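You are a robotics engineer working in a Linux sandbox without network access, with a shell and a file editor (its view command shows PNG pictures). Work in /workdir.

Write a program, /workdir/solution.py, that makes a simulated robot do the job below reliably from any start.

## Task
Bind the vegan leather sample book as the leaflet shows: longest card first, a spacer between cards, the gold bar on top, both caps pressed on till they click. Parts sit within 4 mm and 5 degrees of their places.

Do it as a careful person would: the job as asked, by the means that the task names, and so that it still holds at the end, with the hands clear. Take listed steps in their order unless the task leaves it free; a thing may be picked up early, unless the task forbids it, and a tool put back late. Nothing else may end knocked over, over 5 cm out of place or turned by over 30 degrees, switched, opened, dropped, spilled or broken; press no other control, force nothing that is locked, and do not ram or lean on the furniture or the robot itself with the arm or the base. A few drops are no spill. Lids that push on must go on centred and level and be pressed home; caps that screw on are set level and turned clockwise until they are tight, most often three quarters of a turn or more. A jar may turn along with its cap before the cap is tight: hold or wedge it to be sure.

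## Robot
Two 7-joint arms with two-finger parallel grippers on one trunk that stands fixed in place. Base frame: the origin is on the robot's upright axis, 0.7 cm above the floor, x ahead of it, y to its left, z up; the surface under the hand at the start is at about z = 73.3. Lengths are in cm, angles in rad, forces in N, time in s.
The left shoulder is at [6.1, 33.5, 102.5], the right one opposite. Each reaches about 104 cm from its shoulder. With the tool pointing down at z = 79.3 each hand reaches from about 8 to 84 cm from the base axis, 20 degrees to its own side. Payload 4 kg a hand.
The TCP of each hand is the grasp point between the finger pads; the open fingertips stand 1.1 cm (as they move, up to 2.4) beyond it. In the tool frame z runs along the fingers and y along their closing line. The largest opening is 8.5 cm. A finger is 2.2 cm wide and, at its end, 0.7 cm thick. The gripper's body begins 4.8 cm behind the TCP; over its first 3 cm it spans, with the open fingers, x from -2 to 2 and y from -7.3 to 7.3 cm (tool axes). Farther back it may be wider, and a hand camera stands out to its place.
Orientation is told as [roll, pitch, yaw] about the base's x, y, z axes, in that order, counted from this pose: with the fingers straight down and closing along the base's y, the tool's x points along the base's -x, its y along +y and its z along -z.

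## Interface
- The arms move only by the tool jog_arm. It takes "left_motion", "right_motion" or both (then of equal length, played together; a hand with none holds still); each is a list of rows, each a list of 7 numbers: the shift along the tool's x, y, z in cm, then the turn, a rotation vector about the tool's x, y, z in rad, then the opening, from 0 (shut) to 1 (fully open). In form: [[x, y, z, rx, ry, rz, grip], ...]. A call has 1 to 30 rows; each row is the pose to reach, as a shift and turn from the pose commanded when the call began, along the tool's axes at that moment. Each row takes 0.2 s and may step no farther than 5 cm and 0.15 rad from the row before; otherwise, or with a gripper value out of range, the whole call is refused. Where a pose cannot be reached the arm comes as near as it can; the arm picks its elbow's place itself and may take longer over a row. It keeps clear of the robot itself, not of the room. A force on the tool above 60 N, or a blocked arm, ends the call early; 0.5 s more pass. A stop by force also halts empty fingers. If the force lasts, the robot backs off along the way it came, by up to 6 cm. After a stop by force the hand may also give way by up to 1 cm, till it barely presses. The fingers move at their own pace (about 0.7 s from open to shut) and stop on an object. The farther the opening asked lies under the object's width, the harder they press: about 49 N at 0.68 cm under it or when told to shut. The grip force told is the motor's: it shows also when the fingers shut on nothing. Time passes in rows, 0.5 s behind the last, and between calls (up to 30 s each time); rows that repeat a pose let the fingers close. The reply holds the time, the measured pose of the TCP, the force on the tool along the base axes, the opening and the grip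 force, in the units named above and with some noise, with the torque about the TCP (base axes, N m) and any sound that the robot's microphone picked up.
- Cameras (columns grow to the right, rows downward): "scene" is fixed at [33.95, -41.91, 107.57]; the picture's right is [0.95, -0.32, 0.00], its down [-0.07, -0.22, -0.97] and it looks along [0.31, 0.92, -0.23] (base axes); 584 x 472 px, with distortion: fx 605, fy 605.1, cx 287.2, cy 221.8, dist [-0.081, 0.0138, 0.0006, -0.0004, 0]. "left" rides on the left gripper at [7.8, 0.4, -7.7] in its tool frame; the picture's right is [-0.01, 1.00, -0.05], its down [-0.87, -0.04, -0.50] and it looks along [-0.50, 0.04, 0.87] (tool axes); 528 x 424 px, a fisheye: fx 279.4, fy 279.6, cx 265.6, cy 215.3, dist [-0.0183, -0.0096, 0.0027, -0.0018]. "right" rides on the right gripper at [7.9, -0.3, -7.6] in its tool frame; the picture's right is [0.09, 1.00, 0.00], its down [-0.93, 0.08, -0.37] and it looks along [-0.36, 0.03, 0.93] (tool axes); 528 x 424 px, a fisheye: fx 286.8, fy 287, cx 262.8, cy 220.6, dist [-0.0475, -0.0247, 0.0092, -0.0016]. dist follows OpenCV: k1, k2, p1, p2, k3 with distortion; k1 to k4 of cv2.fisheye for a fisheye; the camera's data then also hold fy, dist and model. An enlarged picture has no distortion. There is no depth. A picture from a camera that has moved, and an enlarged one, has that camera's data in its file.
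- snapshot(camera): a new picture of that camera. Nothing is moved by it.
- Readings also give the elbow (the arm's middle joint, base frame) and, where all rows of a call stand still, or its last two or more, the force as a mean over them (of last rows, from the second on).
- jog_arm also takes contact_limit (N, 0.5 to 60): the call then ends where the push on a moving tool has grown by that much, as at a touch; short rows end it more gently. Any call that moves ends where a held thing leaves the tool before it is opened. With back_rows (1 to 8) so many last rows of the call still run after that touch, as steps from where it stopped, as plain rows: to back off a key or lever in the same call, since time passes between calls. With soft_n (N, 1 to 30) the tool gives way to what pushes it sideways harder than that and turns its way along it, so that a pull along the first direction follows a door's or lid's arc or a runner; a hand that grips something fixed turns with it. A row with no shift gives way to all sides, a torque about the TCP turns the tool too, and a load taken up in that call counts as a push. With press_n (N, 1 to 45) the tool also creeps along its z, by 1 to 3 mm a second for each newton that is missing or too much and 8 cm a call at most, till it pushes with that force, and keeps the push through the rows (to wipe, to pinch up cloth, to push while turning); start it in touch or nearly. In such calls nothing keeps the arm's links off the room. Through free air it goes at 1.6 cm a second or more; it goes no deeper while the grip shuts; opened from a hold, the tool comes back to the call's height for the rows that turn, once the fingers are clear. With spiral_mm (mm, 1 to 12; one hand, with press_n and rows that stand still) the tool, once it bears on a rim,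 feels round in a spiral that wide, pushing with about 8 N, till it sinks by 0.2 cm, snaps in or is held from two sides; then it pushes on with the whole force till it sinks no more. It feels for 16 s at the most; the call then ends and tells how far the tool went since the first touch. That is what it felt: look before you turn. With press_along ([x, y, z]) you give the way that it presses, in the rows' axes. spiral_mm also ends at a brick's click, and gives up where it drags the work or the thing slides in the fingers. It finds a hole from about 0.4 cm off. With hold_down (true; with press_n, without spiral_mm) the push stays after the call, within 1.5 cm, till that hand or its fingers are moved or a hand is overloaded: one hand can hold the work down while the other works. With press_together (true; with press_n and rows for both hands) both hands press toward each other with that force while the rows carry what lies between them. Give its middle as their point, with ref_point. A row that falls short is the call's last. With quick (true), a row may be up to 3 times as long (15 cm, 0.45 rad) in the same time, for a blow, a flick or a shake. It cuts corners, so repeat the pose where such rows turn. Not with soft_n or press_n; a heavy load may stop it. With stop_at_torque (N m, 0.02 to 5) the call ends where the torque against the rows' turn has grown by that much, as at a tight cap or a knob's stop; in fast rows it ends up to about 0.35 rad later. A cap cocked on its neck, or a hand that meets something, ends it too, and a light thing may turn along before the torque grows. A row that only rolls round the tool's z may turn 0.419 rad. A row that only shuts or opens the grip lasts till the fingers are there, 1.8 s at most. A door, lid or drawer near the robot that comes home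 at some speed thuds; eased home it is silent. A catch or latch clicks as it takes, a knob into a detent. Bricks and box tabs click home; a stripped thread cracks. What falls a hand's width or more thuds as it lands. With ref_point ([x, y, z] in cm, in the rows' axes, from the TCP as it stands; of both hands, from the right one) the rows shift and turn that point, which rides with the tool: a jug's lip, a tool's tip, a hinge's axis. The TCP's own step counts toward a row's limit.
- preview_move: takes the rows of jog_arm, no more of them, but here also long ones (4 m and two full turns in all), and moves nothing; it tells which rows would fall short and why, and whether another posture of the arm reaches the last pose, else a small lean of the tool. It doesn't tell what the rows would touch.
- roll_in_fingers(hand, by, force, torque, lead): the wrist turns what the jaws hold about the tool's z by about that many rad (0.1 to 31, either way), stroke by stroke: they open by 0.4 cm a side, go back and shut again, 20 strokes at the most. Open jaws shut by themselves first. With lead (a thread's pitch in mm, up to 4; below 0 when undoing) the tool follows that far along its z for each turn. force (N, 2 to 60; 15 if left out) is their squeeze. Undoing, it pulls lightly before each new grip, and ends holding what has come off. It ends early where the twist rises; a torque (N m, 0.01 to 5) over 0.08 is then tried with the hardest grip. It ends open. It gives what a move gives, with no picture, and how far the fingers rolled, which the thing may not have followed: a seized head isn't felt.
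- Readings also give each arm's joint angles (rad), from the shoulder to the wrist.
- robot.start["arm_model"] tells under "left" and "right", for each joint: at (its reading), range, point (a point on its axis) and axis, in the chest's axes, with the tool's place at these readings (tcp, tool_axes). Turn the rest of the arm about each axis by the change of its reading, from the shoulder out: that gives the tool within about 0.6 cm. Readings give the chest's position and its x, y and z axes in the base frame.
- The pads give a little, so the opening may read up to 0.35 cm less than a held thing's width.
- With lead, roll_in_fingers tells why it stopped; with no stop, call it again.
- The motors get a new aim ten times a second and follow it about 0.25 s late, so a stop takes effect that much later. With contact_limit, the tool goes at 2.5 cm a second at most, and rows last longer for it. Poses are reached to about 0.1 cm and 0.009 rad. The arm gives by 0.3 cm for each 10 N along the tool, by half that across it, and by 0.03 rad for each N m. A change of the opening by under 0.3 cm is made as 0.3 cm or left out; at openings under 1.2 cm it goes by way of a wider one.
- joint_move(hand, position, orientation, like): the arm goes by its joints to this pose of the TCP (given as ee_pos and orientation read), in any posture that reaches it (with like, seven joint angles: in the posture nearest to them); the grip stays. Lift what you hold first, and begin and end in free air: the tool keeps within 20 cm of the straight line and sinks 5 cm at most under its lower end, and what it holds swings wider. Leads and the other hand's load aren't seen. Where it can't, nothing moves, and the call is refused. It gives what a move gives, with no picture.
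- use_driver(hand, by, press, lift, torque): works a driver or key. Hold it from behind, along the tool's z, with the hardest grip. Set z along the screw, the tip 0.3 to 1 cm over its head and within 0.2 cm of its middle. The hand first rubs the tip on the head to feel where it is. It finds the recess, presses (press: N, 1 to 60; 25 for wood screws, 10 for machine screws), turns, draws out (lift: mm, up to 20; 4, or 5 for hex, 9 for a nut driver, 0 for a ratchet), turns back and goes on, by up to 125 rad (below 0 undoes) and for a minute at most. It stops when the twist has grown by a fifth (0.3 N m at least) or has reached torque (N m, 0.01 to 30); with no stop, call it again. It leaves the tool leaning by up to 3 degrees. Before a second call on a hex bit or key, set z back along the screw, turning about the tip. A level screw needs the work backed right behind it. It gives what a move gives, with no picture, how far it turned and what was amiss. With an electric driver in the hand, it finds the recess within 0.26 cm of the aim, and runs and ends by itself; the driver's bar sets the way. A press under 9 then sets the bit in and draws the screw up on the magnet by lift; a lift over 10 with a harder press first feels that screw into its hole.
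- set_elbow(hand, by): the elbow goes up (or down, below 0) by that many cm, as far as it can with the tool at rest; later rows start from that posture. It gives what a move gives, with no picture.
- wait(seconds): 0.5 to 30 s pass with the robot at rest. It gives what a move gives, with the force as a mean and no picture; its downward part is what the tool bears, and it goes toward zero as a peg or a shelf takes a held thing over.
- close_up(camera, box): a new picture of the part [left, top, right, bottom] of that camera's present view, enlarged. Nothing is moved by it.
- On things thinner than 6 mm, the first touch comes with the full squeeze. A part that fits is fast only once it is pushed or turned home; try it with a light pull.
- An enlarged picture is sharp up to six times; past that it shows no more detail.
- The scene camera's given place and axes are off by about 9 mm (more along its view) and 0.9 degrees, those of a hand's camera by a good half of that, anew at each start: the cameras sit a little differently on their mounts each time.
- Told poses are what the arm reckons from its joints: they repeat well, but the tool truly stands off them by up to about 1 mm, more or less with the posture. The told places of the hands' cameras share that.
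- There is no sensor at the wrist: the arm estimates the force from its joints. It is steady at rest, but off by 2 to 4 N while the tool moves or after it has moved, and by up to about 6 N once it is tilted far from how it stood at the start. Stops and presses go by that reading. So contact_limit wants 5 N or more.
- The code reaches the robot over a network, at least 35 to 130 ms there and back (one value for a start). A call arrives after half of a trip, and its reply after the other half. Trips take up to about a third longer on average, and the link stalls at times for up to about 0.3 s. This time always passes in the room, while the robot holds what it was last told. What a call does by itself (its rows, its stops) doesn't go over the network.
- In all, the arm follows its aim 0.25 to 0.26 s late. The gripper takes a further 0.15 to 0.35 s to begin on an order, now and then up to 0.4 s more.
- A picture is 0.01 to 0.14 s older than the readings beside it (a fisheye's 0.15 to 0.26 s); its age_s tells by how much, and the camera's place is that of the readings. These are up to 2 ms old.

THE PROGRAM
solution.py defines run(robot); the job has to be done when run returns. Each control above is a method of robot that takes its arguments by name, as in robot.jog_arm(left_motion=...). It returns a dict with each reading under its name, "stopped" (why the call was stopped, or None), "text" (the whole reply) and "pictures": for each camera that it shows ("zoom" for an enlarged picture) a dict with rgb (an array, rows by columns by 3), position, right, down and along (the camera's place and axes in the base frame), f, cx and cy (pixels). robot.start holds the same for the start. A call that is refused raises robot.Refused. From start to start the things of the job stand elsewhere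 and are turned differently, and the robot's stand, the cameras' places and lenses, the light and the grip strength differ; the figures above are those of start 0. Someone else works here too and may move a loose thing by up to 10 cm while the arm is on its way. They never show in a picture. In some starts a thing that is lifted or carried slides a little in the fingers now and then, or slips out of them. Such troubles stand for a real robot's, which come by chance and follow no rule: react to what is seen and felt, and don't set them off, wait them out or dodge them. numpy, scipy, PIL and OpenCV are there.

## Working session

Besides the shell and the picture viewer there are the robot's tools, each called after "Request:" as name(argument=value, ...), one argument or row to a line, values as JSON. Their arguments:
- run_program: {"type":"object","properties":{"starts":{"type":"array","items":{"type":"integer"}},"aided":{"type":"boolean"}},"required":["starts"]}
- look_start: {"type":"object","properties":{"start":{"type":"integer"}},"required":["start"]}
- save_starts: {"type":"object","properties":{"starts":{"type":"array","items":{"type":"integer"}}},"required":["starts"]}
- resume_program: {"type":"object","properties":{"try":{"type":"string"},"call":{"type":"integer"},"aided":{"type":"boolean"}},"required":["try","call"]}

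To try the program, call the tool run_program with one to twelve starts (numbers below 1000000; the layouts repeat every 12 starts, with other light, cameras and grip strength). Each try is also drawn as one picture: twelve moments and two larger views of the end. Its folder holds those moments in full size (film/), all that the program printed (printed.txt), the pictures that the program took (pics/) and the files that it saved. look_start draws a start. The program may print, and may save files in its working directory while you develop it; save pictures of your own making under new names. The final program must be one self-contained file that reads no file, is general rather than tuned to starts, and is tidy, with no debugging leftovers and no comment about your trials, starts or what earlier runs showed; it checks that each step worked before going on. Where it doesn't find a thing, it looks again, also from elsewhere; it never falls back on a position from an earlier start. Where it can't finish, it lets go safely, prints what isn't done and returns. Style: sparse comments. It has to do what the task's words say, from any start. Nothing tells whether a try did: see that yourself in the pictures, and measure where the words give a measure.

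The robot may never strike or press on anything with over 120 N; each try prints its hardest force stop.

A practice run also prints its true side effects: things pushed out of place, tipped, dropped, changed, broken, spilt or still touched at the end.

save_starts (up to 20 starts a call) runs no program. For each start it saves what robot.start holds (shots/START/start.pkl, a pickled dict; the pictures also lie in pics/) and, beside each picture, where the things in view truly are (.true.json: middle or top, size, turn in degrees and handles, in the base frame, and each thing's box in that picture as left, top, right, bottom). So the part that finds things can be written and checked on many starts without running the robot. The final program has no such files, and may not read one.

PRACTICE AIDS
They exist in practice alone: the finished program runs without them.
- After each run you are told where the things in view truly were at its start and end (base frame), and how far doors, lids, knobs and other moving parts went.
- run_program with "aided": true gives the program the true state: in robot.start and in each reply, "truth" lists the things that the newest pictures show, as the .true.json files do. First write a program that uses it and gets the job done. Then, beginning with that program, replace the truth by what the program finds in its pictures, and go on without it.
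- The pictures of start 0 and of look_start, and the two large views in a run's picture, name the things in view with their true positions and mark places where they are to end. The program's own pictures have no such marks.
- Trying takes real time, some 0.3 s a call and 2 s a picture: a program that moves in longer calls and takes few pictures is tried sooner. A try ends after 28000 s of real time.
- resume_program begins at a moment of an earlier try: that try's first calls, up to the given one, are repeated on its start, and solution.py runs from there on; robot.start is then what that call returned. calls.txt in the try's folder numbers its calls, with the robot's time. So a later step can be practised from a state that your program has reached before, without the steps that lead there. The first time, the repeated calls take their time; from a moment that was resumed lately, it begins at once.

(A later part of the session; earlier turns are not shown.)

View /workdir/tmp/a.png

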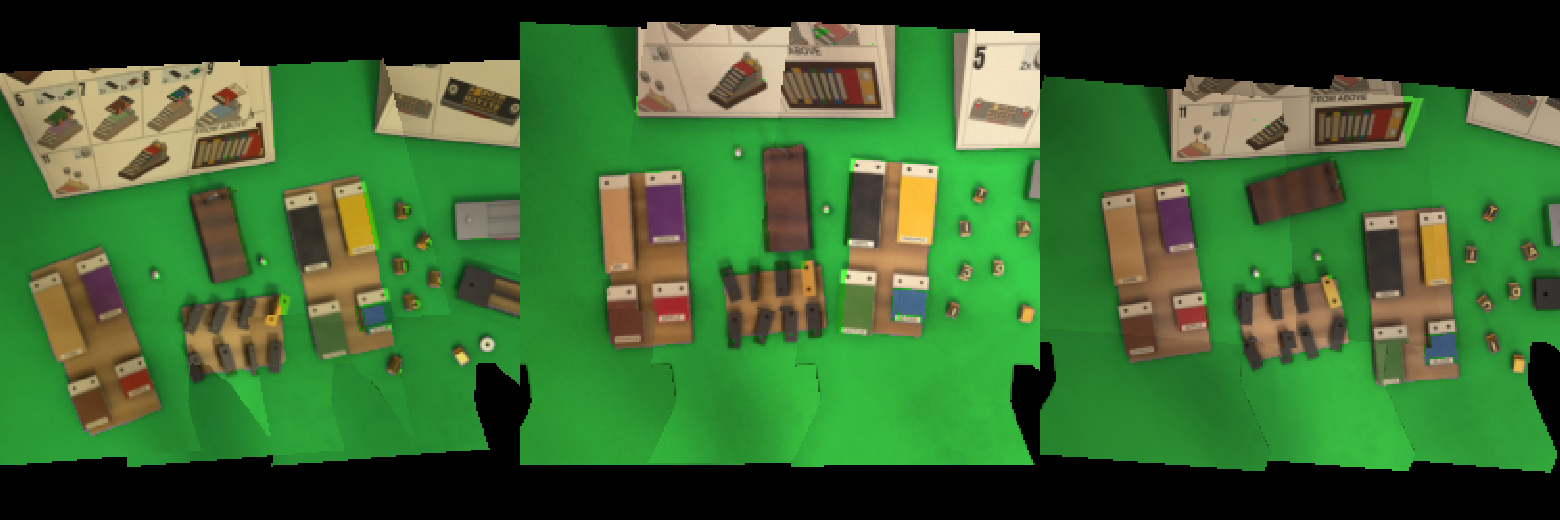

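```bash
cd /workdir && wc -l src/*.py && cat src/a_head.py src/b_vision.py src/c_find.py
```

```text
   59 src/a_head.py
  219 src/b_vision.py
  222 src/c_find.py
  165 src/d_hand.py
  242 src/e_bench.py
  123 src/f_grasp.py
  398 src/g_job.py
   78 src/z_debug.py
 1506 total
"""Binds the vegan leather sample book with the left hand and its camera.

The hand leans forward, so that it reaches the posts and its camera looks down on the work.
A part's frame has x toward the bound end of the book, y along the pair of holes and z up.
"""
import re
from dataclasses import dataclass, replace
from itertools import chain, islice, product

import cv2
import numpy as np
from scipy import fft
from scipy.optimize import least_squares
from scipy.spatial import cKDTree
from scipy.spatial.transform import Rotation

# Proportions of the kit in cm; their common scale is measured.
WIDTH, STRIP, PITCH, HOLE = 5.6, 2.0, 3.4, 0.32
THICK = {"card": 0.25, "spacer": 0.3, "bar": 0.7, "cap": 1.2}
LEATHER, LEATHER_START, LABEL = 0.25, -1.2, (0.2, 1.08, 2.03)
LENGTHS = 15.2 - 1.3 * np.arange(8)
BASE_LENGTH, BASE_WIDTH, BASE_HEIGHT, POST_INSET = 16.6, 7.2, 1.8, 1.8
POST_HEIGHT, POST_TIP = 5.6, 0.15
CAP_RADIUS, CAP_DOME = 0.75, 0.3
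ORDER = [step for rank in range(8) for step in (("card", rank), ("spacer" if rank < 7 else "bar", -1))]

TABLE_ABOUT, TRAY_HEIGHT = 73.8, 2.0
FULL_OPENING, FINGER, LEAN = 8.5, 0.75, np.radians(30)
ALOFT = 3.6  # the TCP's height over the posts when the hand travels
SHOULDER_STIFFNESS = 55000  # N cm for each rad
UP = np.array([0.0, 0.0, 1.0])
FINGERS_DOWN = np.diag([-1.0, 1.0, -1.0])


class Trouble(Exception):
    """A step did not work."""


def turn(vector):
    return Rotation.from_rotvec(vector).as_matrix()


def yawed(angle):
    return turn(UP * angle)


def wrap(angle):
    return (angle + np.pi) % (2 * np.pi) - np.pi


def norm(v):
    return float(np.linalg.norm(v))


def finger_reach(opening):
    """How far the fingertips stand beyond the TCP at this opening."""
    return np.sqrt(5.75 ** 2 - (opening / 2 - 0.56) ** 2) - 3.3


# ---------------------------------------------------------------- pictures

class View:
    """An enlarged picture of the hand camera. mount is the camera's error: turn, then shift."""

    def __init__(self, picture, tool_p, tool_R, opening, mount):
        self.image = cv2.GaussianBlur(picture["rgb"].astype(np.float32), (0, 0), 0.7)
        self.told_p = np.array(picture["position"], float)
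        self.told_R = np.column_stack([picture[k] for k in ("right", "down", "along")])
        self.f = picture["f"]
        self.c = np.array([picture["cx"], picture["cy"]])
        self.tool_p, self.tool_R, self.opening = tool_p, tool_R, opening
        self.set_mount(mount)

    def set_mount(self, mount):
        self.R = self.told_R @ turn(mount[:3])
        self.p = self.told_p + self.told_R @ mount[3:]
        self.clear = np.zeros(self.image.shape[:2], np.uint8)
        self.clear[2:-2, 2:-2] = 1
        w, z = self.opening / 2, finger_reach(self.opening)
        pad = [(0.95, w, z), (0.95, w + 0.7, z), (1.1, w, z - 0.4), (1.1, w + 0.7, z - 0.4),
               (0.8, w + 1.3, z - 1.0), (1.1, w, z - 4.0), (1.1, w + 1.5, z - 4.0)]
        links = [(2, w + 0.1, z - 3.9), (2, w + 3.2, z - 4.5), (2, 0.5, -7.5), (2, 7, -7.5)]
        body = [(1.6, 0, -7.0), (1.6, 3.5, -7.0), (3.8, 0, -8.5), (3.8, 3.5, -8.5)]
        for solid in (pad, links, body):
            for side in (-1, 1):
                corners = np.array([(sx * x, side * y, z) for x, y, z in solid for sx in (-1, 1)])
                uv = np.clip(self.project(self.tool_p + corners @ self.tool_R.T), -2e4, 2e4)
                cv2.fillConvexPoly(self.clear, cv2.convexHull(uv.astype(np.int32)), 0)

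    def project(self, points):
        q = (points - self.p) @ self.R
        return self.c + self.f * q[..., :2] / np.maximum(q[..., 2:], 0.3)

    def rays(self, uv):
        return np.append((uv - self.c) / self.f, np.ones_like(uv[..., :1]), axis=-1) @ self.R.T

    def slid_to(self, point, z):
        """The point at height z that is seen in the same place."""
        return self.p + (point - self.p) * (z - self.p[2]) / (point[2] - self.p[2])

    def middle(self, z):
        return self.slid_to(self.p + self.rays(np.array(self.image.shape[1::-1]) / 2), z)

    def pixels(self, uv):
        """Colours on a 2-D array of picture points, and which of them are in clear view."""
        uv = uv.astype(np.float32)
        return (cv2.remap(self.image, uv, None, cv2.INTER_LINEAR, borderMode=cv2.BORDER_REPLICATE),
                cv2.remap(self.clear, uv, None, cv2.INTER_NEAREST) > 0)

    def patch(self, part, xs, ys, z=0.0):
        grid = np.stack(np.meshgrid(xs, ys, [z], indexing="ij"), -1)[:, :, 0]
        return self.pixels(self.project(part.at(grid)))

    def colour(self, part, xs, ys, z=0.0):
        colours, clear = self.patch(part, xs, ys, z)
        return np.median(colours[clear] if clear.any() else colours.reshape(-1, 3), axis=0)


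class Plan:
    """A view redrawn from above on a level square, with the directions of its edges."""

    def __init__(self, view, middle, half, res):
        self.res, self.size = res, int(2 * half * res) + 1
        self.corner = np.array(middle, float) - [half, half, 0]
        steps = np.arange(self.size) / res
        grid = self.corner + np.stack(np.meshgrid(steps, steps, [0.0], indexing="ij"), -1)[:, :, 0]
        shrink = view.f / norm(view.p - middle) / res
        image = cv2.GaussianBlur(view.image, (0, 0), 0.45 * shrink) if shrink > 1.2 else view.image
        uv = view.project(grid).astype(np.float32)
        self.image = cv2.remap(image, uv, None, cv2.INTER_LINEAR, borderMode=cv2.BORDER_REPLICATE)
        self.clear = cv2.remap(view.clear, uv, None, cv2.INTER_NEAREST) > 0
        soft = np.log(cv2.GaussianBlur(self.image, (0, 0), 0.6) + 40)
        slope = (cv2.Scharr(soft, -1, 0, 1) + 1j * cv2.Scharr(soft, -1, 1, 0)) / 32
        edges = (slope ** 2).sum(2) / ((abs(slope) ** 2).sum(2) + 0.03 ** 2) * self.clear
        self.edges = edges.astype(np.complex64)

    def match(self, outline, scales, yaws):
        """For each place: the best agreement with the outline, and its scale and yaw."""
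        margin = int(np.hypot(*outline[:, :2].T).max() * max(scales) * self.res) + 2
        n = fft.next_fast_len(self.size + margin)
        spectrum = fft.fft2(self.edges, (n, n))
        best = np.full((3, self.size, self.size), -1.0, np.float32)
        for scale in scales:
            for yaw in yaws:
                spots = (outline[:, 0] + 1j * outline[:, 1]) * np.exp(1j * yaw) * scale * self.res
                normals = (outline[:, 3] + 1j * outline[:, 4]) * np.exp(1j * yaw)
                kernel = np.zeros((n, n), np.complex64)
                cells = np.rint(spots.real).astype(int) % n, np.rint(spots.imag).astype(int) % n
                np.add.at(kernel, cells, normals ** 2 / len(outline))
                score = fft.ifft2(spectrum * fft.fft2(kernel).conj()).real[:self.size, :self.size]
                better = score > best[0]
                best[0][better], best[1][better], best[2][better] = score[better], scale, yaw
        return best

    def find(self, kind, outline, scales, yaws, least, apart=1.0, most=30):
        score, scale, yaw = self.match(outline, scales, yaws)
        found = []
        while len(found) < most and score.max() > least:
            i, j = np.unravel_index(score.argmax(), score.shape)
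            p = self.corner + np.array([i, j, 0]) / self.res
            found.append(Part(kind, p, yawed(yaw[i, j]), float(scale[i, j]), float(score[i, j])))
            cv2.circle(score, (int(j), int(i)), int(apart * self.res), -1, -1)
        return found


# ---------------------------------------------------------------- shapes

@dataclass(eq=False)
class Part:
    kind: str
    p: np.ndarray
    R: np.ndarray
    scale: float
    quality: float = 0.0
    rank: int = -1

    def at(self, local):
        return self.p + self.scale * np.asarray(local, float) @ self.R.T

    @property
    def yaw(self):
        return float(np.arctan2(-self.R[0, 1], self.R[1, 1]))

    def reversed(self):
        return replace(self, R=self.R @ yawed(np.pi))


# An outline has one row for each edge point: x, y, z, its normal's x and y, and the wall's height.
def line(a, b, normal, z=0.0, wall=0.0, step=0.2):
    count = max(2, int(norm(np.subtract(b, a)) / step))
    points = np.linspace(a, b, count + 2)[1:-1]
    return np.hstack([points, np.tile([z, *normal, wall], (count, 1))])


def rectangle(x0, x1, half, **style):
    return np.vstack([line((x0, -half), (x0, half), (-1, 0), **style),
                      line((x1, -half), (x1, half), (1, 0), **style),
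                      line((x0, -half), (x1, -half), (0, -1), **style),
                      line((x0, half), (x1, half), (0, 1), **style)])


def circle(y, radius, sign=1, wall=0.0, count=24):
    a = np.arange(count) * 2 * np.pi / count
    c, s = np.cos(a), np.sin(a)
    return np.column_stack([radius * c, y + radius * s, 0 * a, sign * c, sign * s, 0 * a + wall])


def strip_outline(wall):
    holes = [circle(y, HOLE, -1, wall) for y in (-PITCH / 2, PITCH / 2)]
    return np.vstack([rectangle(-STRIP / 2, STRIP / 2, WIDTH / 2, wall=wall), *holes])


def edge_hits(view, part, outline, reach):
    """Seeks the edge across each outline point, up to reach cm away."""
    top = part.at(outline[:, :3])
    normal = outline[:, 3:5] @ part.R.T[:2]
    uv = view.project(top)
    along = view.project(top + 0.05 * np.cross(part.R[:, 2], normal)) - uv
    along /= np.linalg.norm(along, axis=1, keepdims=True) + 1e-9
    across = along[:, ::-1] * [1, -1]
    gain = ((view.project(top + 0.05 * normal) - uv) * across).sum(1) / 0.05
    across *= np.sign(gain)[:, None]

    # Where a wall shows, the edge found may be its top or its foot.
    local = outline[:, :3].copy()
    local[:, 2] -= outline[:, 5] / 2 * (((view.p - top) * normal).sum(1) > 0)
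    middle = view.project(part.at(local))
    doubt = abs(((middle - uv) * across).sum(1))

    px = float(np.median(abs(gain)))
    width = max(reach * px, 1.5) + doubt
    span = min(np.ceil(width.max()) + 2, 60)
    t = np.arange(-span, span + 0.1, 0.5)
    comb = middle[:, None] + t[None, :, None] * across[:, None]
    samples = [view.pixels(comb + k * along[:, None]) for k in (-1, 0, 1)]
    profile = sum(colours for colours, _ in samples) / 3
    slope = np.linalg.norm(profile[:, 2:] - profile[:, :-2], axis=2)
    t = t[1:-1]
    peak = np.zeros(slope.shape, bool)
    peak[:, 1:-1] = (slope[:, 1:-1] >= slope[:, 2:]) & (slope[:, 1:-1] > slope[:, :-2])
    near = abs(t) / width[:, None]
    merit = peak * (near <= 1) * np.sqrt(slope) * (1 - 0.5 * near ** 2)
    rows, k = np.arange(len(top)), np.clip(merit.argmax(1), 1, len(t) - 2)
    a, b, c = slope[rows, k - 1], slope[rows, k], slope[rows, k + 1]
    offset = t[k] + 0.25 * np.clip((c - a) / (2 * b - a - c + 1e-6), -1, 1)
    seen = (samples[1][1][:, 1:-1] | (abs(t) > 2)).all(1)
    strength = np.clip((b - 2.5) / 5, 0, 1) * (merit[rows, k] > 0) * seen
    return dict(local=local, across=across, hit=middle + offset[:, None] * across, seen=seen,
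                strength=strength, sigma=np.hypot(0.35 + 0.004 * px, 0.7 * doubt))


def fit(views, part, outline, rise=0.0, tilt=0.0, grow=0.0, reaches=(0.3, 0.15, 0.08, 0.05)):
    """Moves the part till its outline lies on the edges; rise, tilt and grow are its leeway."""
    leeway = np.array([5, 5, rise, tilt, tilt, 1, grow, 0.15]) + 1e-6
    x = np.zeros(8)

    def moved(x):
        return replace(part, p=part.p + x[:3], R=turn(x[3:6]) @ part.R, scale=part.scale + x[6])

    def misses(x):
        trial = moved(x)
        return np.concatenate([
            (((view.project(trial.at(h["local"])) - h["hit"]) * h["across"]).sum(1) + x[7])
            / h["sigma"] for view, h in zip(views, hits)])

    for reach in reaches:
        hits = [edge_hits(view, moved(x), outline, reach) for view in views]
        strength = np.concatenate([h["strength"] for h in hits])
        for slack in (1 + 20 * reach, 1 + 8 * reach, 1 + 3 * reach):
            r = misses(x)
            J = np.column_stack([(misses(x + 1e-4 * e) - r) / 1e-4 for e in np.eye(8)])
            w = 0.1 * strength / (1 + (r / slack) ** 2)
            x -= np.linalg.solve(J.T * w @ J + np.diag(leeway ** -2), J.T @ (w * r) + x / leeway ** 2)
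    seen = sum(h["seen"].sum() for h in hits)
    agreed = ((abs(misses(x)) < 2.2) & (strength > 0.2)).sum()
    return replace(moved(x), quality=agreed / max(seen, 0.6 * len(outline)))


# ---------------------------------------------------------------- finding things

HALF_TURN = np.radians(np.arange(0, 180, 5))
HOLES = np.array([[0, -PITCH / 2, 0], [0, PITCH / 2, 0]])
BOARD = rectangle(-BASE_LENGTH / 2, BASE_LENGTH / 2, BASE_WIDTH / 2, wall=BASE_HEIGHT, step=0.3)
RIM = circle(0, CAP_RADIUS, count=48)
FINE = (0.08, 0.05, 0.04, 0.03)


def best_apart(parts, distance):
    kept = []
    for part in sorted(parts, key=lambda p: -p.quality):
        if all(norm((part.p - other.p)[:2]) > distance for other in kept):
            kept.append(part)
    return kept


def outline_of(part):
    if part.kind == "cap":
        return RIM
    wall = THICK[part.kind]
    if part.kind != "card":
        return strip_outline(wall)
    half, end = WIDTH / 2, STRIP / 2 - LENGTHS[part.rank]
    rows = [circle(y, HOLE, -1, wall) for y in HOLES[:, 1]]
    rows += [line((STRIP / 2, -half), (STRIP / 2, half), (1, 0), wall=wall),
             line((LEATHER_START, -half), (LEATHER_START, half), (1, 0), LEATHER, LEATHER, 0.4),
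             line((end + LABEL[1], -LABEL[2]), (end + LABEL[1], LABEL[2]), (1, 0), LEATHER)]
    for side in (-1, 1):
        y = side * half
        rows += [line((LEATHER_START, y), (STRIP / 2, y), (0, side), wall=wall),
                 line((end, y - side * 0.06), (LEATHER_START, y - side * 0.06), (0, side),
                      LEATHER, LEATHER, 0.8)]
    return np.vstack(rows)


def face_colour(view, strip):
    """The colour between the holes, or None if that is hidden or patterned."""
    colours, clear = view.patch(strip, np.linspace(-0.7, 0.7, 9), np.linspace(-1.1, 1.1, 12))
    if clear.mean() < 0.5:
        return None
    x, y = np.nonzero(clear)
    shading, colours = np.column_stack([x ** 0, x, y, x * y, x * x, y * y]), colours[clear]
    pattern = colours - shading @ np.linalg.lstsq(shading, colours, rcond=None)[0]
    colour = np.median(colours, axis=0)
    return colour if np.percentile(abs(pattern).max(1), 90) < 0.15 * (colour.max() + 40) else None


def as_card(view, strip):
    """The card whose tab this strip is: two straight sides run from it to a printed label."""
    xs = np.arange(LEATHER_START - 0.3, -LENGTHS[0] - 0.5, -0.05)
    ys = np.arange(-3.2, 3.21, 0.05)
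    inner = abs(ys) < 1.75
    cards = []
    for card in (strip, strip.reversed()):
        colours, clear = view.patch(card, xs, ys, LEATHER)
        colours = np.log(cv2.GaussianBlur(colours, (0, 0), 0.8) + 20)
        columns = np.maximum(clear[:, inner].sum(1), 15)
        rise = (np.roll(colours, -2, 0) - np.roll(colours, 2, 0)).max(2)
        rise = (np.clip(rise, 0, 0.2) * clear)[:, inner].sum(1) / columns
        across = abs(np.roll(colours, -2, 1) - np.roll(colours, 2, 1)).max(2)
        print_ = (np.clip(across, 0, 0.3) * clear)[:, inner].sum(1) / columns
        sides = np.mean([(across[:, band].max(1) > 0.08) | ~clear[:, band].all(1)
                         for band in (abs(ys - y) < 0.27 for y in (-WIDTH / 2, WIDTH / 2))], axis=0)
        for k in range(30, len(xs) - 18):
            grain = np.median(print_[:k])
            if rise[k] >= max(0.09, *rise[k - 5:k + 6]) and print_[k + 5:k + 14].mean() > 1.5 * grain + 0.02:
                misses = abs(LENGTHS - (STRIP / 2 + LABEL[1] - xs[k]))
                if misses.min() < 0.5 and sides[:k].mean() > 0.7 and clear[k - 5:k + 14, inner].mean() > 0.8:
                    card = replace(card, kind="card", rank=int(misses.argmin()))
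                    cards.append(fit([view], card, outline_of(card), grow=0.1, tilt=0.02))
                break
    return max((c for c in cards if c.quality > 0.82), key=lambda c: c.quality, default=None)


def find_strips(view, middle, half, scales, least=0.6):
    outline = strip_outline(0.3)
    found = []
    for strip in Plan(view, middle, half, 8).find("strip", outline, scales, HALF_TURN, least):
        if face_colour(view, strip) is not None:
            found.append(fit([view], strip, outline, grow=0.1, tilt=0.02))
    found.sort(key=lambda s: -s.quality)
    return [s for s in found if s.quality > 0.65 and face_colour(view, s) is not None]


def aslant(view, part, normal, scale):
    """The part with this normal and scale whose holes are seen in the same places."""
    rays = part.at(HOLES) - view.p
    rays /= -(rays @ normal)[:, None]
    holes = view.p + rays * PITCH * scale / norm(rays[1] - rays[0])
    y = (holes[1] - holes[0]) / (PITCH * scale)
    return replace(part, p=holes.mean(0), R=np.column_stack([np.cross(y, normal), y, normal]), scale=scale)


def find_fallen(views, like, middle, half, may_be):
    """Parts like this one that lie at any height and slant; may_be sifts the first guesses."""
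    outline = outline_of(like)
    head = outline[outline[:, 0] > -4]
    yaws = np.radians(np.arange(0, 360 if like.kind == "card" else 180, 6))
    found = []
    for view in views:
        guesses = Plan(view, middle, half, 7).find(like.kind, head, like.scale * 1.065 ** np.arange(-5, 5), yaws, 0.4)
        for guess in [guess for guess in guesses if may_be(view, guess)][:3]:
            tries = [fit([view], aslant(view, guess, guess.R @ turn([x, y, 0]) @ UP, like.scale), head, 2, 0.15)
                     for x, y in product((0, -0.45, 0.45), repeat=2)]
            for part in sorted(tries, key=lambda part: -part.quality)[:4]:
                part = fit(views, replace(part, rank=like.rank), head, 2, 0.3, reaches=(0.5, 0.3, 0.15))
                found.append(fit(views, part, outline, 2, 0.3))
    log("fallen", *best_apart(found, 1.4))
    return best_apart([part for part in found if part.quality > 0.7], 1.4)


def hue(colour):
    """Red and blue against green, in logarithms: a colour apart from its brightness."""
    c = np.log(np.asarray(colour, float) + 8)
    return c[..., [0, 2]] - c[..., [1]]


def commonest_hue(colours):
    hues = hue(colours)
    counts, us, vs = np.histogram2d(*hues.T, bins=np.arange(-1.2, 1.21, 0.04))
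    i, j = np.unravel_index(cv2.GaussianBlur(counts, (0, 0), 1).argmax(), counts.shape)
    return np.array([us[i], vs[j]]) + 0.02


def colours_along(view, part, outline, outward):
    points = outline[:, :3] + outward * outline[:, [3, 4, 5]] * [1, 1, 0]
    colours, clear = view.pixels(view.project(part.at(points))[None])
    return colours[clear]


def share_of(colours, wanted_hue, within=0.2):
    return np.mean(np.linalg.norm(hue(colours) - wanted_hue, axis=1) < within) if len(colours) else 0.0


def find_boards(view, middle, half, scale, white, table_hue):
    """Dark wooden boards of the base's size that lie on the table."""
    boards = []
    yaws = np.radians(np.arange(0, 180, 2))
    for board in Plan(view, middle, half, 3).find("base", BOARD, [scale], yaws, 0.3, 3, 8):
        board = fit([view], board, BOARD, reaches=(0.6, 0.4, 0.25, 0.2))
        inside = colours_along(view, board, BOARD, -0.4)
        if len(inside) < 0.6 * len(BOARD):
            continue
        red, blue = (hue(inside) - hue(white)).T
        wood = np.mean((red - blue > -0.08) & (red > 0) & (inside.mean(1) < 0.68 * white.mean()))
        table = share_of(colours_along(view, board, BOARD, 1.1), table_hue)
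        if wood > 0.4 and table > 0.5 and board.quality > 0.4:
            boards.append(replace(board, quality=board.quality * wood * table * len(inside) / len(BOARD)))
    return boards


def find_caps(view, middle, half, scale, white, table_hue):
    """Caps that stand on the table: a round rim about a shining dome."""
    caps = []
    res = float(np.clip(0.6 * view.f / norm(view.p - middle), 8, 14))
    scales = scale * np.array([0.95, 1, 1.06])
    for rough in Plan(view, middle, half, res).find("cap", RIM, scales, [0], 0.7, 1.0, 20):
        cap = fit([view], rough, RIM, grow=0.05, reaches=(0.15, 0.08, 0.05))
        rings = [colours_along(view, cap, RIM, -d) for d in (0.15, 0.3, 0.45, 0.6, 0.7)]
        if len(rings[3]) < len(RIM) / 2:
            continue
        dim, bright = np.percentile(np.vstack(rings).mean(1), [5, 97])
        shines = bright > 0.6 * white.mean() and dim > 0.25 * bright and rings[3].mean() > 0.58 * bright
        table = share_of(colours_along(view, cap, RIM, 0.7), table_hue)
        if shines and table > 0.4:
            caps.append(replace(cap, scale=scale, quality=rough.quality * (1 + table) / 2))
    return caps


def free_tips(capped):
    return np.vstack([circle(y, POST_TIP) for y in HOLES[capped:, 1]])


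def find_tips(view, about, within, capped=0):
    yaws = about.yaw + np.radians([0] if capped else np.arange(-6, 6.1, 1))
    plan = Plan(view, about.p, PITCH / 2 + POST_TIP + within, 40)
    found = plan.find("posts", free_tips(capped), [about.scale], yaws, 0.7 if capped else 0.55, 0.2, 1)
    log("tips", *found)
    return fit([view], found[0], free_tips(capped), reaches=FINE) if found else None


def calibrate(views, sightings, mount, scale):
    """The camera's error and the kit's scale, from strips seen in several views."""
    tracks = []
    for n, (view, strips) in enumerate(zip(views, sightings)):
        spots = [view.project(s.at(HOLES)) for s in strips]
        view.set_mount(mount)
        level = np.median([t["pose"][2] for t in tracks] or [s.p[2] for s in strips])
        holes = [np.array([view.slid_to(view.p + r, level) for r in view.rays(uv)]) for uv in spots]
        poses = [np.append(h.mean(0), np.arctan2(*(h[0] - h[1])[:2] * [1, -1])) for h in holes]
        pairs = [(k, t, (t["pose"] - pose)[:2]) for k, pose in enumerate(poses) for t in tracks
                 if norm((t["pose"] - pose)[:2]) < 3 and abs(np.sin(t["pose"][3] - pose[3])) < 0.08]
        agreeing = max(([q for q in pairs if norm(q[2] - shift) < 1.2] for _, _, shift in pairs),
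                       key=len, default=[])
        for k, track, _ in agreeing:
            same_way = np.cos(track["pose"][3] - poses[k][3]) > 0
            track["seen"].append((n, spots[k] if same_way else spots[k][::-1]))
        tracks += [dict(pose=pose, seen=[(n, spots[k])]) for k, pose in enumerate(poses)
                   if all(k != q[0] for q in agreeing)]
        shared = [t for t in tracks if len(t["seen"]) > 1]
        if not shared:
            continue
        owner, seen = zip(*[(k, s) for k, t in enumerate(shared) for s in t["seen"]])
        told_R = np.array([views[k].told_R for k, _ in seen])
        told_p = np.array([views[k].told_p for k, _ in seen])
        bearings = np.array([(uv - views[k].c) / views[k].f for k, uv in seen])

        def misses(x):
            pose = x[7:].reshape(-1, 4)[list(owner)]
            arm = x[6] * PITCH / 2 * np.column_stack([-np.sin(pose[:, 3]), np.cos(pose[:, 3]), 0 * pose[:, 3]])
            points = np.stack([pose[:, :3] - arm, pose[:, :3] + arm], 1)
            q = (points - (told_p + told_R @ x[3:6])[:, None]) @ (told_R @ turn(x[:3]))
            miss = (q[..., :2] / q[..., 2:] - bearings).ravel() / 0.002
            return np.concatenate([miss, x[:3] / 0.015, x[3:6] / 0.8])

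        start = np.concatenate([mount, [scale], *[t["pose"] for t in shared]])
        result = least_squares(misses, start, loss="soft_l1", x_scale="jac", max_nfev=60)
        mount, scale = result.x[:6], result.x[6]
        for track, pose in zip(shared, result.x[7:].reshape(-1, 4)):
            track["pose"] = pose
    return mount, scale, [t["pose"][:3] for t in tracks if len(t["seen"]) > 2]
```

```bash
cd /workdir && cat src/d_hand.py src/e_bench.py
```

```text
# ---------------------------------------------------------------- the hand

def leaning(heading, lean):
    """The tool's axes with the fingers and the camera pointing toward this heading."""
    return yawed(heading) @ turn([0, -lean, 0]) @ yawed(np.pi) @ FINGERS_DOWN


def twist(R):
    return Rotation.from_matrix(R).as_rotvec()


def pose_in(reply, side):
    R = Rotation.from_euler("xyz", reply[side + "_orientation"]).as_matrix() @ FINGERS_DOWN
    return np.array(reply[side + "_ee_pos"], float), R


class Arm:
    """The left arm's chain of joints."""

    def __init__(self, start):
        self.model = {k: np.array(v, float) for k, v in start["arm_model"]["left"].items()}
        self.chest_p, self.chest_R = np.array(start["chest position"]), np.array(start["chest axes"]).T
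        self.shoulder = self.chest_p + self.chest_R @ self.model["point"][1]

    def pose(self, angles):
        m = self.model
        turns = Rotation.from_rotvec(m["axis"] * (angles - m["at"])[:, None]).as_matrix()
        p, R = m["tcp"], m["tool_axes"].T
        for point, T in zip(m["point"][::-1], turns[::-1]):
            p, R = point + T @ (p - point), T @ R
        return self.chest_p + self.chest_R @ p, self.chest_R @ R

    def bearing(self, p):
        out = p - self.shoulder
        return float(np.arctan2(out[1], out[0]))

    def solve(self, p, R):
        """Joint angles with the elbow up and the wrist unwound, or None if out of reach."""
        bearing, heading = self.bearing(p), np.arctan2(R[0, 1], -R[1, 1])
        low, high = self.model["range"].T + [[0.08], [-0.08]]
        seed = np.clip([-bearing, 0.7, 0, 1.5, 0, 0.5, wrap(bearing - heading)], low + 0.01, high - 0.01)

        def misses(angles):
            q, S = self.pose(angles)
            return np.concatenate([q - p, 30 * twist(S @ R.T), [0.1 * angles[2], 0.07 * angles[4]]])

        result = least_squares(misses, seed, bounds=(low, high), max_nfev=60)
        return result.x if norm(result.fun[:6]) < 0.1 else None


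class Hand:
    def __init__(self, robot):
        self.robot, self.arm = robot, Arm(robot.start)
        self.mount = np.zeros(6)
        self.asked, self.clicks = FULL_OPENING, 0
        self.read(robot.start)
        self.aim_p, self.aim_R = self.p, self.R
        self.settled = True
        self.lens = robot.start["pictures"]["left"]
        self.lens_p = self.R.T @ (self.lens["position"] - self.p)
        self.lens_R = self.R.T @ np.column_stack([self.lens[k] for k in ("right", "down", "along")])

    def read(self, reply):
        self.p, self.R = pose_in(reply, "left")
        self.opening, self.squeeze = reply["left_grip_width"], reply["left_gripper_force"]
        self.force = np.array(reply["left_wrist_force"])
        self.angles = np.array(reply["left_joint angles"])
        self.stopped = reply.get("stopped")
        self.clicks += len(re.findall(r"heard:.*(?:snap|click)", reply.get("text", "")))

    def arrived(self, reply, p, R):
        """Rows count from the commanded pose, which after a stop is the measured one."""
        self.read(reply)
        self.settled = False
        self.aim_p, self.aim_R = (self.p, self.R) if self.stopped else (p, R)

    def way_to(self, p, R):
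        return np.concatenate([self.aim_R.T @ (p - self.aim_p), twist(self.aim_R.T @ R)])

    def play(self, ways, p, R, **options):
        rows = [[*map(float, way), self.asked / FULL_OPENING] for way in ways]
        self.arrived(self.robot.jog_arm(left_motion=rows, **options), p, R)

    def jog(self, p, R=None, step=2.0, rest=0, **options):
        """A straight move; tells whether it ran to its end."""
        R = self.aim_R if R is None else R
        way = self.way_to(p, R)
        count = int(np.clip(np.ceil(max(norm(way[:3]) / step, norm(way[3:]) / 0.1)), 1, 30 - rest))
        self.play([way * min(k / count, 1) for k in range(1, count + rest + 1)], p, R, **options)
        return not self.stopped

    def lower(self, p, step):
        """Goes down gently; tells how far short of p the hand was held up."""
        self.jog(p, step=step, contact_limit=7)
        return self.p[2] - p[2]

    def rise(self, z):
        for _ in range(3):
            if self.p[2] > z - 0.4:
                return
            self.jog(np.append(self.p[:2], z), step=1.2)
            if self.p[2] < z - 0.4:
                self.aim_p = self.p

    def loaded(self, p, R, force):
        """The aim that pushes straight down at this pose: the arm gives way about its shoulder."""
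        lever = p - self.arm.shoulder
        bend = turn(np.cross(UP, lever) * force / SHOULDER_STIFFNESS)
        return self.arm.shoulder + bend @ lever, bend @ R

    def press(self, force):
        """A short push on what the hand touches."""
        p, R = np.append(self.aim_p[:2], self.p[2] - 0.1), self.aim_R
        ways = [self.way_to(*self.loaded(p, R, force * share)) for share in (0.3, 0.6, 1, 1, 0.6, 0.2, 0)]
        self.play(ways, p, R)

    def set_opening(self, opening):
        self.asked = float(np.clip(opening, 0, FULL_OPENING))
        self.jog(self.aim_p, rest=2)

    def travel(self, p, R, splits=3):
        """A move by the joints, in hops short enough to stay near the straight line."""
        goal = self.arm.solve(p, R)
        if goal is None:
            raise Trouble("a pose is out of reach")
        shares = np.linspace(0, 1, 7)[:, None]
        path = np.array([self.arm.pose(self.angles + t * (goal - self.angles))[0] for t in shares])
        stray = path - (path[0] + shares * (path[-1] - path[0]))
        halfway = (self.p + p) / 2, turn(twist(R @ self.R.T) / 2) @ self.R
        if splits and (stray[:, 2].min() < -0.6 or abs(stray).max() > 2) and self.reaches(*halfway):
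            return self.travel(*halfway, splits - 1) and self.travel(p, R, splits - 1)
        orientation = Rotation.from_matrix(R @ FINGERS_DOWN).as_euler("xyz")
        try:
            reply = self.robot.joint_move(hand="left", position=p.tolist(),
                                          orientation=orientation.tolist(), like=goal.tolist())
        except self.robot.Refused:
            return self.jog(p, R)
        self.arrived(reply, p, R)
        return not self.stopped

    def holds(self):
        return self.squeeze > 0.8 and self.opening > 0.8

    def reaches(self, p, R):
        return self.arm.solve(p, R) is not None

    def settle(self):
        if not self.settled:
            self.read(self.robot.wait(seconds=0.5))
            self.settled = True

    def look(self, middle, half):
        """An enlarged picture of a level disc."""
        self.settle()
        ring = middle + circle(0, half)[:, :3]
        q = (((ring - self.p) @ self.R - self.lens_p) @ self.lens_R - self.mount[3:]) @ turn(self.mount[:3])
        off = np.hypot(q[:, :1], q[:, 1:2]) + 1e-9
        uv = [self.lens["cx"], self.lens["cy"]] + self.lens["f"] * np.arctan2(off, q[:, 2:]) * q[:, :2] / off
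        size = np.array(self.lens["rgb"].shape[1::-1])
        low = np.clip(uv.min(0), 0, size - 40)
        high = np.clip(uv.max(0), low + 40, size)
        reply = self.robot.close_up(camera="left", box=[int(v) for v in (*low, *high)])
        return View(reply["pictures"]["zoom"], self.p, self.R, self.opening, self.mount)


# ---------------------------------------------------------------- the bench

class Bench:
    """What is known of the things on the table, and the looks that tell it."""

    def __init__(self, hand):
        self.hand = hand
        self.scale, self.table_z, self.tray_z = 1.0, TABLE_ABOUT, TABLE_ABOUT + TRAY_HEIGHT
        self.white = self.table_hue = self.posts = None
        self.parts, self.bound, self.capped = [], [], 0
        self.lean = LEAN

    def aloft(self, p):
        return np.append(p[:2], self.posts.p[2] + ALOFT + (0.9 if self.capped else 0))

    def lean_for(self, shift):
        """A lean at which the hand could work at the posts if they were shifted so, or None."""
        if len(self.bound) == len(ORDER):
            return LEAN
        spots = [self.aloft(self.posts.at([-back, 0, 0])) + shift for back in (0.5, 10)]
        return next((lean for lean in (LEAN, LEAN * 2 / 3)
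                     if all(self.hand.reaches(p, leaning(self.posts.yaw, lean)) for p in spots)), None)

    def on_posts(self, part, below):
        """The part as it lies on the posts, on top of those below."""
        height = sum(THICK[p.kind] for p in [*below, part])
        return replace(part, p=self.posts.at([0, 0, height - POST_HEIGHT]), R=self.posts.R)

    def obstacles(self):
        """Points on the posts, the base and what is bound so far."""
        base = lattice(POST_INSET - BASE_LENGTH, POST_INSET, BASE_WIDTH / 2) - POST_HEIGHT * UP
        shafts = [HOLES - down * UP for down in np.arange(-0.7 * bool(self.capped), POST_HEIGHT, 0.5)]
        book = [footprint(self.on_posts(part, self.bound[:k])) for k, part in enumerate(self.bound)]
        return np.vstack([self.posts.at(np.vstack([base, base - UP, *shafts])), *book])

    def surfaces(self):
        return np.vstack([self.obstacles(), *map(footprint, self.parts)])

    def overviews(self):
        """Pictures of the whole table, each time from other places."""
        for ahead, left in ((0, 0), (-6, 8), (4, -8)):
            views = []
            for y in (20, 45, 70)[::1 if self.hand.p[1] < 45 else -1]:
                p, R = np.array([60 + ahead, y + left, self.table_z + 33]), leaning(0, 0.26)
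                if self.hand.reaches(p, R):
                    self.hand.travel(p, R)
                    views += [self.hand.look(np.array([x, y, self.tray_z]), 19) for x in (54, 77)]
            yield views

    def views_of(self, place, aside, half):
        """Pictures of a place from both sides, from higher up the wider they are."""
        bearing, views = self.hand.arm.bearing(place), []
        for side in (-aside, aside):
            p = self.aloft(place) + yawed(bearing) @ [-7, side, max(half - 12, 0)]
            R = leaning(bearing, LEAN)
            if self.hand.reaches(p, R):
                self.hand.travel(p, R)
                views.append(self.hand.look(place, half))
        return views

    def searches(self, place):
        """Pictures about a place, then of the whole table."""
        yield self.views_of(np.append(place[:2], self.tray_z), 9, 19)
        yield from self.overviews()

    def side_views(self, place, half):
        hand = self.hand
        bearing = hand.arm.bearing(place)
        for back, side in ((6, -4), (6, 4), (12, 0)):
            p, R = place + yawed(bearing) @ [-back, side, ALOFT], leaning(bearing, LEAN)
            p = self.aloft(p) if self.posts else p
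            if hand.reaches(p, R):
                hand.travel(p, R)
                yield hand.look(place, half)

    def strips_in(self, view):
        return find_strips(view, view.middle(self.tray_z), 20, np.linspace(0.84, 1.2, 6))

    def spacers_among(self, view, strips):
        return [s for s in strips if s.quality > 0.85 and self.is_dark(face_colour(view, s))]

    def learn_colours(self, views):
        """Takes white from the cards' tabs; gives the thickest cluster of spacers, with its view."""
        seen = [(view, self.strips_in(view)) for view in views]
        tabs = [face_colour(view, s) for view, strips in seen for s in strips if as_card(view, s)]
        if len(tabs) < 3:
            return None, []
        self.white = np.median(sorted(tabs, key=lambda c: -c[2])[:7], axis=0)
        self.table_hue = commonest_hue(np.vstack([view.image[view.clear > 0][::15] for view in views[::2]]))
        clusters = [(view, self.spacers_among(view, [t for t in strips if norm(t.p - s.p) < 12.5]))
                    for view, strips in seen for s in strips]
        return max(clusters, key=lambda c: len(c[1]))

    def get_acquainted(self):
        """Looks over the table, then at the spacers from all sides to calibrate the camera."""
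        hand = self.hand
        for views in self.overviews():
            first, cluster = self.learn_colours(views)
            if len(cluster) > 2:
                break
        else:
            raise Trouble("the parts were not found")
        middle = np.mean([s.p for s in cluster], axis=0)
        around, sightings = [first], [cluster]
        for heading, lean, height in ((0, 0.1, 14), (1.3, 0.78, 11), (0, 0.5, 9), (-1.3, 0.78, 11), (-1.9, 0.18, 14)):
            R = leaning(heading, lean)
            p = middle + height * UP - 5 * R[:, 2] * [1, 1, 0]
            if hand.reaches(p, R):
                hand.travel(p, R)
                around.append(hand.look(middle, 11))
                sightings.append(self.spacers_among(around[-1], self.strips_in(around[-1])))
        hand.mount, self.scale, places = calibrate(around, sightings, hand.mount, self.scale)
        log("cal", hand.mount, self.scale, [len(s) for s in sightings], len(places))
        if len(places) < 3:
            raise Trouble("the camera could not be calibrated")
        self.tray_z = float(np.median(places, axis=0)[2])
        self.table_z = self.tray_z - TRAY_HEIGHT * self.scale
        for view in views:
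            view.set_mount(hand.mount)
        self.find_base(chain([views], self.overviews()))
        self.take_stock(views)

    def is_dark(self, colour):
        return colour.mean() < 0.56 * self.white.mean()

    def is_gold(self, colour):
        colour = colour / self.white
        return colour[2] / colour[:2].mean() < 0.55 + 0.28 * colour.mean()

    def kind_by(self, colour):
        return "bar" if self.is_gold(colour) else "spacer" if self.is_dark(colour) else "card"

    def known_as(self, strip):
        """A strip that glare hides is taken for the part that was seen lying just so."""
        return [replace(way, kind=part.kind, rank=part.rank)
                for part in self.parts for way in (strip, strip.reversed())
                if norm((part.p - way.p)[:2]) < 1 and abs(wrap(part.yaw - way.yaw)) < 0.1]

    def true_to_scale(self, view, part):
        """The part moved along the line of sight till it has the kit's scale."""
        return replace(part, p=view.p + (part.p - view.p) * self.scale / part.scale, scale=self.scale)

    def is_on_paper(self, view, part):
        around = colours_along(view, part, RIM, 4)
        light = around[around.mean(1) > 0.6 * self.white.mean()]
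        return share_of(light, hue(self.white), 0.1) * len(light) > 0.3 * len(around)

    def is_loose(self, view, part):
        """Whether it lies about, and is neither on the posts nor drawn on the leaflet."""
        axes = self.posts.at(HOLES) if part.kind == "cap" else [self.posts.p]
        seen_at = view.slid_to(part.p, self.posts.p[2]) if part.kind == "cap" else part.p
        bound = any(norm((seen_at - axis)[:2]) < 0.6 for axis in axes)
        return not bound and not self.is_on_paper(view, part) and part.p[2] > self.table_z - 0.8

    def parts_in(self, view, middle, half):
        heights = np.linspace(self.table_z + 0.3, max(self.tray_z, middle[2]), 4)
        sizes = (view.p[2] - middle[2]) / (view.p[2] - heights)
        parts = []
        for strip in find_strips(view, middle, half, self.scale * np.unique(np.round(sizes / 0.03) * 0.03)):
            colour = face_colour(view, strip)
            strip = self.true_to_scale(view, strip)
            card = None if self.is_dark(colour * 1.3) else as_card(view, strip)
            if card:
                parts.append(self.true_to_scale(view, card))
            elif strip.quality > 0.85 and self.kind_by(colour) != "card":
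                parts.append(replace(strip, kind=self.kind_by(colour)))
            else:
                parts += self.known_as(strip)
        middle = view.slid_to(middle, self.table_z + THICK["cap"] * self.scale)
        parts += find_caps(view, middle, half, self.scale, self.white, self.table_hue)
        return [part for part in parts if self.is_loose(view, part)]

    def forget(self, place):
        self.parts = [part for part in self.parts if norm((part.p - place)[:2]) > 1.4]

    def remember(self, seen):
        for part in seen:
            self.forget(part.p)
        self.parts += best_apart(seen, 1.4)

    def take_stock(self, views):
        self.remember([part for view in views for part in self.parts_in(view, view.middle(self.tray_z), 24)])
        for p in self.parts: log("stock", p)

    def find_base(self, searches):
        z = self.table_z + BASE_HEIGHT * self.scale
        for views in searches:
            boards = [board for view in views for board in
                      find_boards(view, view.middle(z), 26, self.scale, self.white, self.table_hue)]
            log("boards", *boards)
            for board in best_apart(boards, 2)[:2]:
                if board.quality < 0.6 * max(b.quality for b in boards):
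                    break
                ahead = self.posts.R[:, 0] if self.posts else [1, 0, 0]
                for way in sorted((board, board.reversed()), key=lambda b: -b.R[:, 0] @ ahead):
                    if self.measure_posts(replace(way, p=way.at([BASE_LENGTH / 2 - POST_INSET, 0, POST_HEIGHT]))):
                        return
        raise Trouble("the base was not found")

    def measure_posts(self, about):
        """Sights the posts' tips from two sides."""
        sightings = ((view, find_tips(view, about, 1.3, self.capped)) for view in self.side_views(about.p, 3.5))
        sightings = list(islice(((view, tips) for view, tips in sightings if tips), 2))
        if len(sightings) < 2:
            return False
        views, sighted = zip(*sightings)
        rays = [tips.p - view.p for view, tips in zip(views, sighted)]
        shares = np.linalg.lstsq(np.column_stack([rays[0], -rays[1]]), views[1].p - views[0].p, rcond=None)[0]
        tips = replace(sighted[0], p=views[0].p + shares[0] * rays[0])
        tips = fit(views, tips, free_tips(self.capped), rise=0.5, reaches=FINE)
        log("posts", about, tips, tips.p[2] - (BASE_HEIGHT + POST_HEIGHT) * self.scale)
        if tips.quality < 0.5 or abs(tips.p[2] - about.p[2]) > 0.8:
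            return False
        self.posts = tips
        self.table_z = tips.p[2] - (BASE_HEIGHT + POST_HEIGHT) * self.scale
        return True

    def find_stray(self, views, kind, rank):
        """A part that is in none of the known places, measured from two sides."""
        def may_be(view, guess):
            colour = view.colour(guess, np.linspace(-0.5, 0.5, 5), np.linspace(-1, 1, 9))
            known = any(norm(view.slid_to(part.p, guess.p[2]) - guess.p) < 0.6 for part in self.parts)
            return self.kind_by(colour) == kind and not known and not self.is_on_paper(view, guess)

        like = Part(kind, UP, np.eye(3), self.scale, rank=rank)
        guesses = [guess for view in views for guess in find_fallen([view], like, view.middle(self.tray_z), 20, may_be)]
        for guess in best_apart(guesses, 2)[:2]:
            pair = self.views_of(footprint(guess).mean(0), 5, length_of(guess) / 2 + 4)
            for part in find_fallen(pair, like, guess.p, 6, may_be) if len(pair) == 2 else []:
                if part.p[2] > self.table_z - 0.5 and part.quality > 0.78:
                    roll = np.arctan2(part.R[2, 0], part.R[2, 2])
                    unsure = kind != "card" and abs(roll) < 0.22
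                    return replace(part, R=part.R @ turn([0, roll * unsure, 0]))
        return None

    def lies_ready(self, part):
        """Whether it lies level, with no other part and not the base close under it."""
        under = self.surfaces()
        gaps = cKDTree(under[under[:, 2] > part.p[2] - 1.2, :2].reshape(-1, 2)).query(footprint(part)[:, :2])[0]
        return part.R[2, 2] > np.cos(0.06) and gaps.min() > 0.3
```

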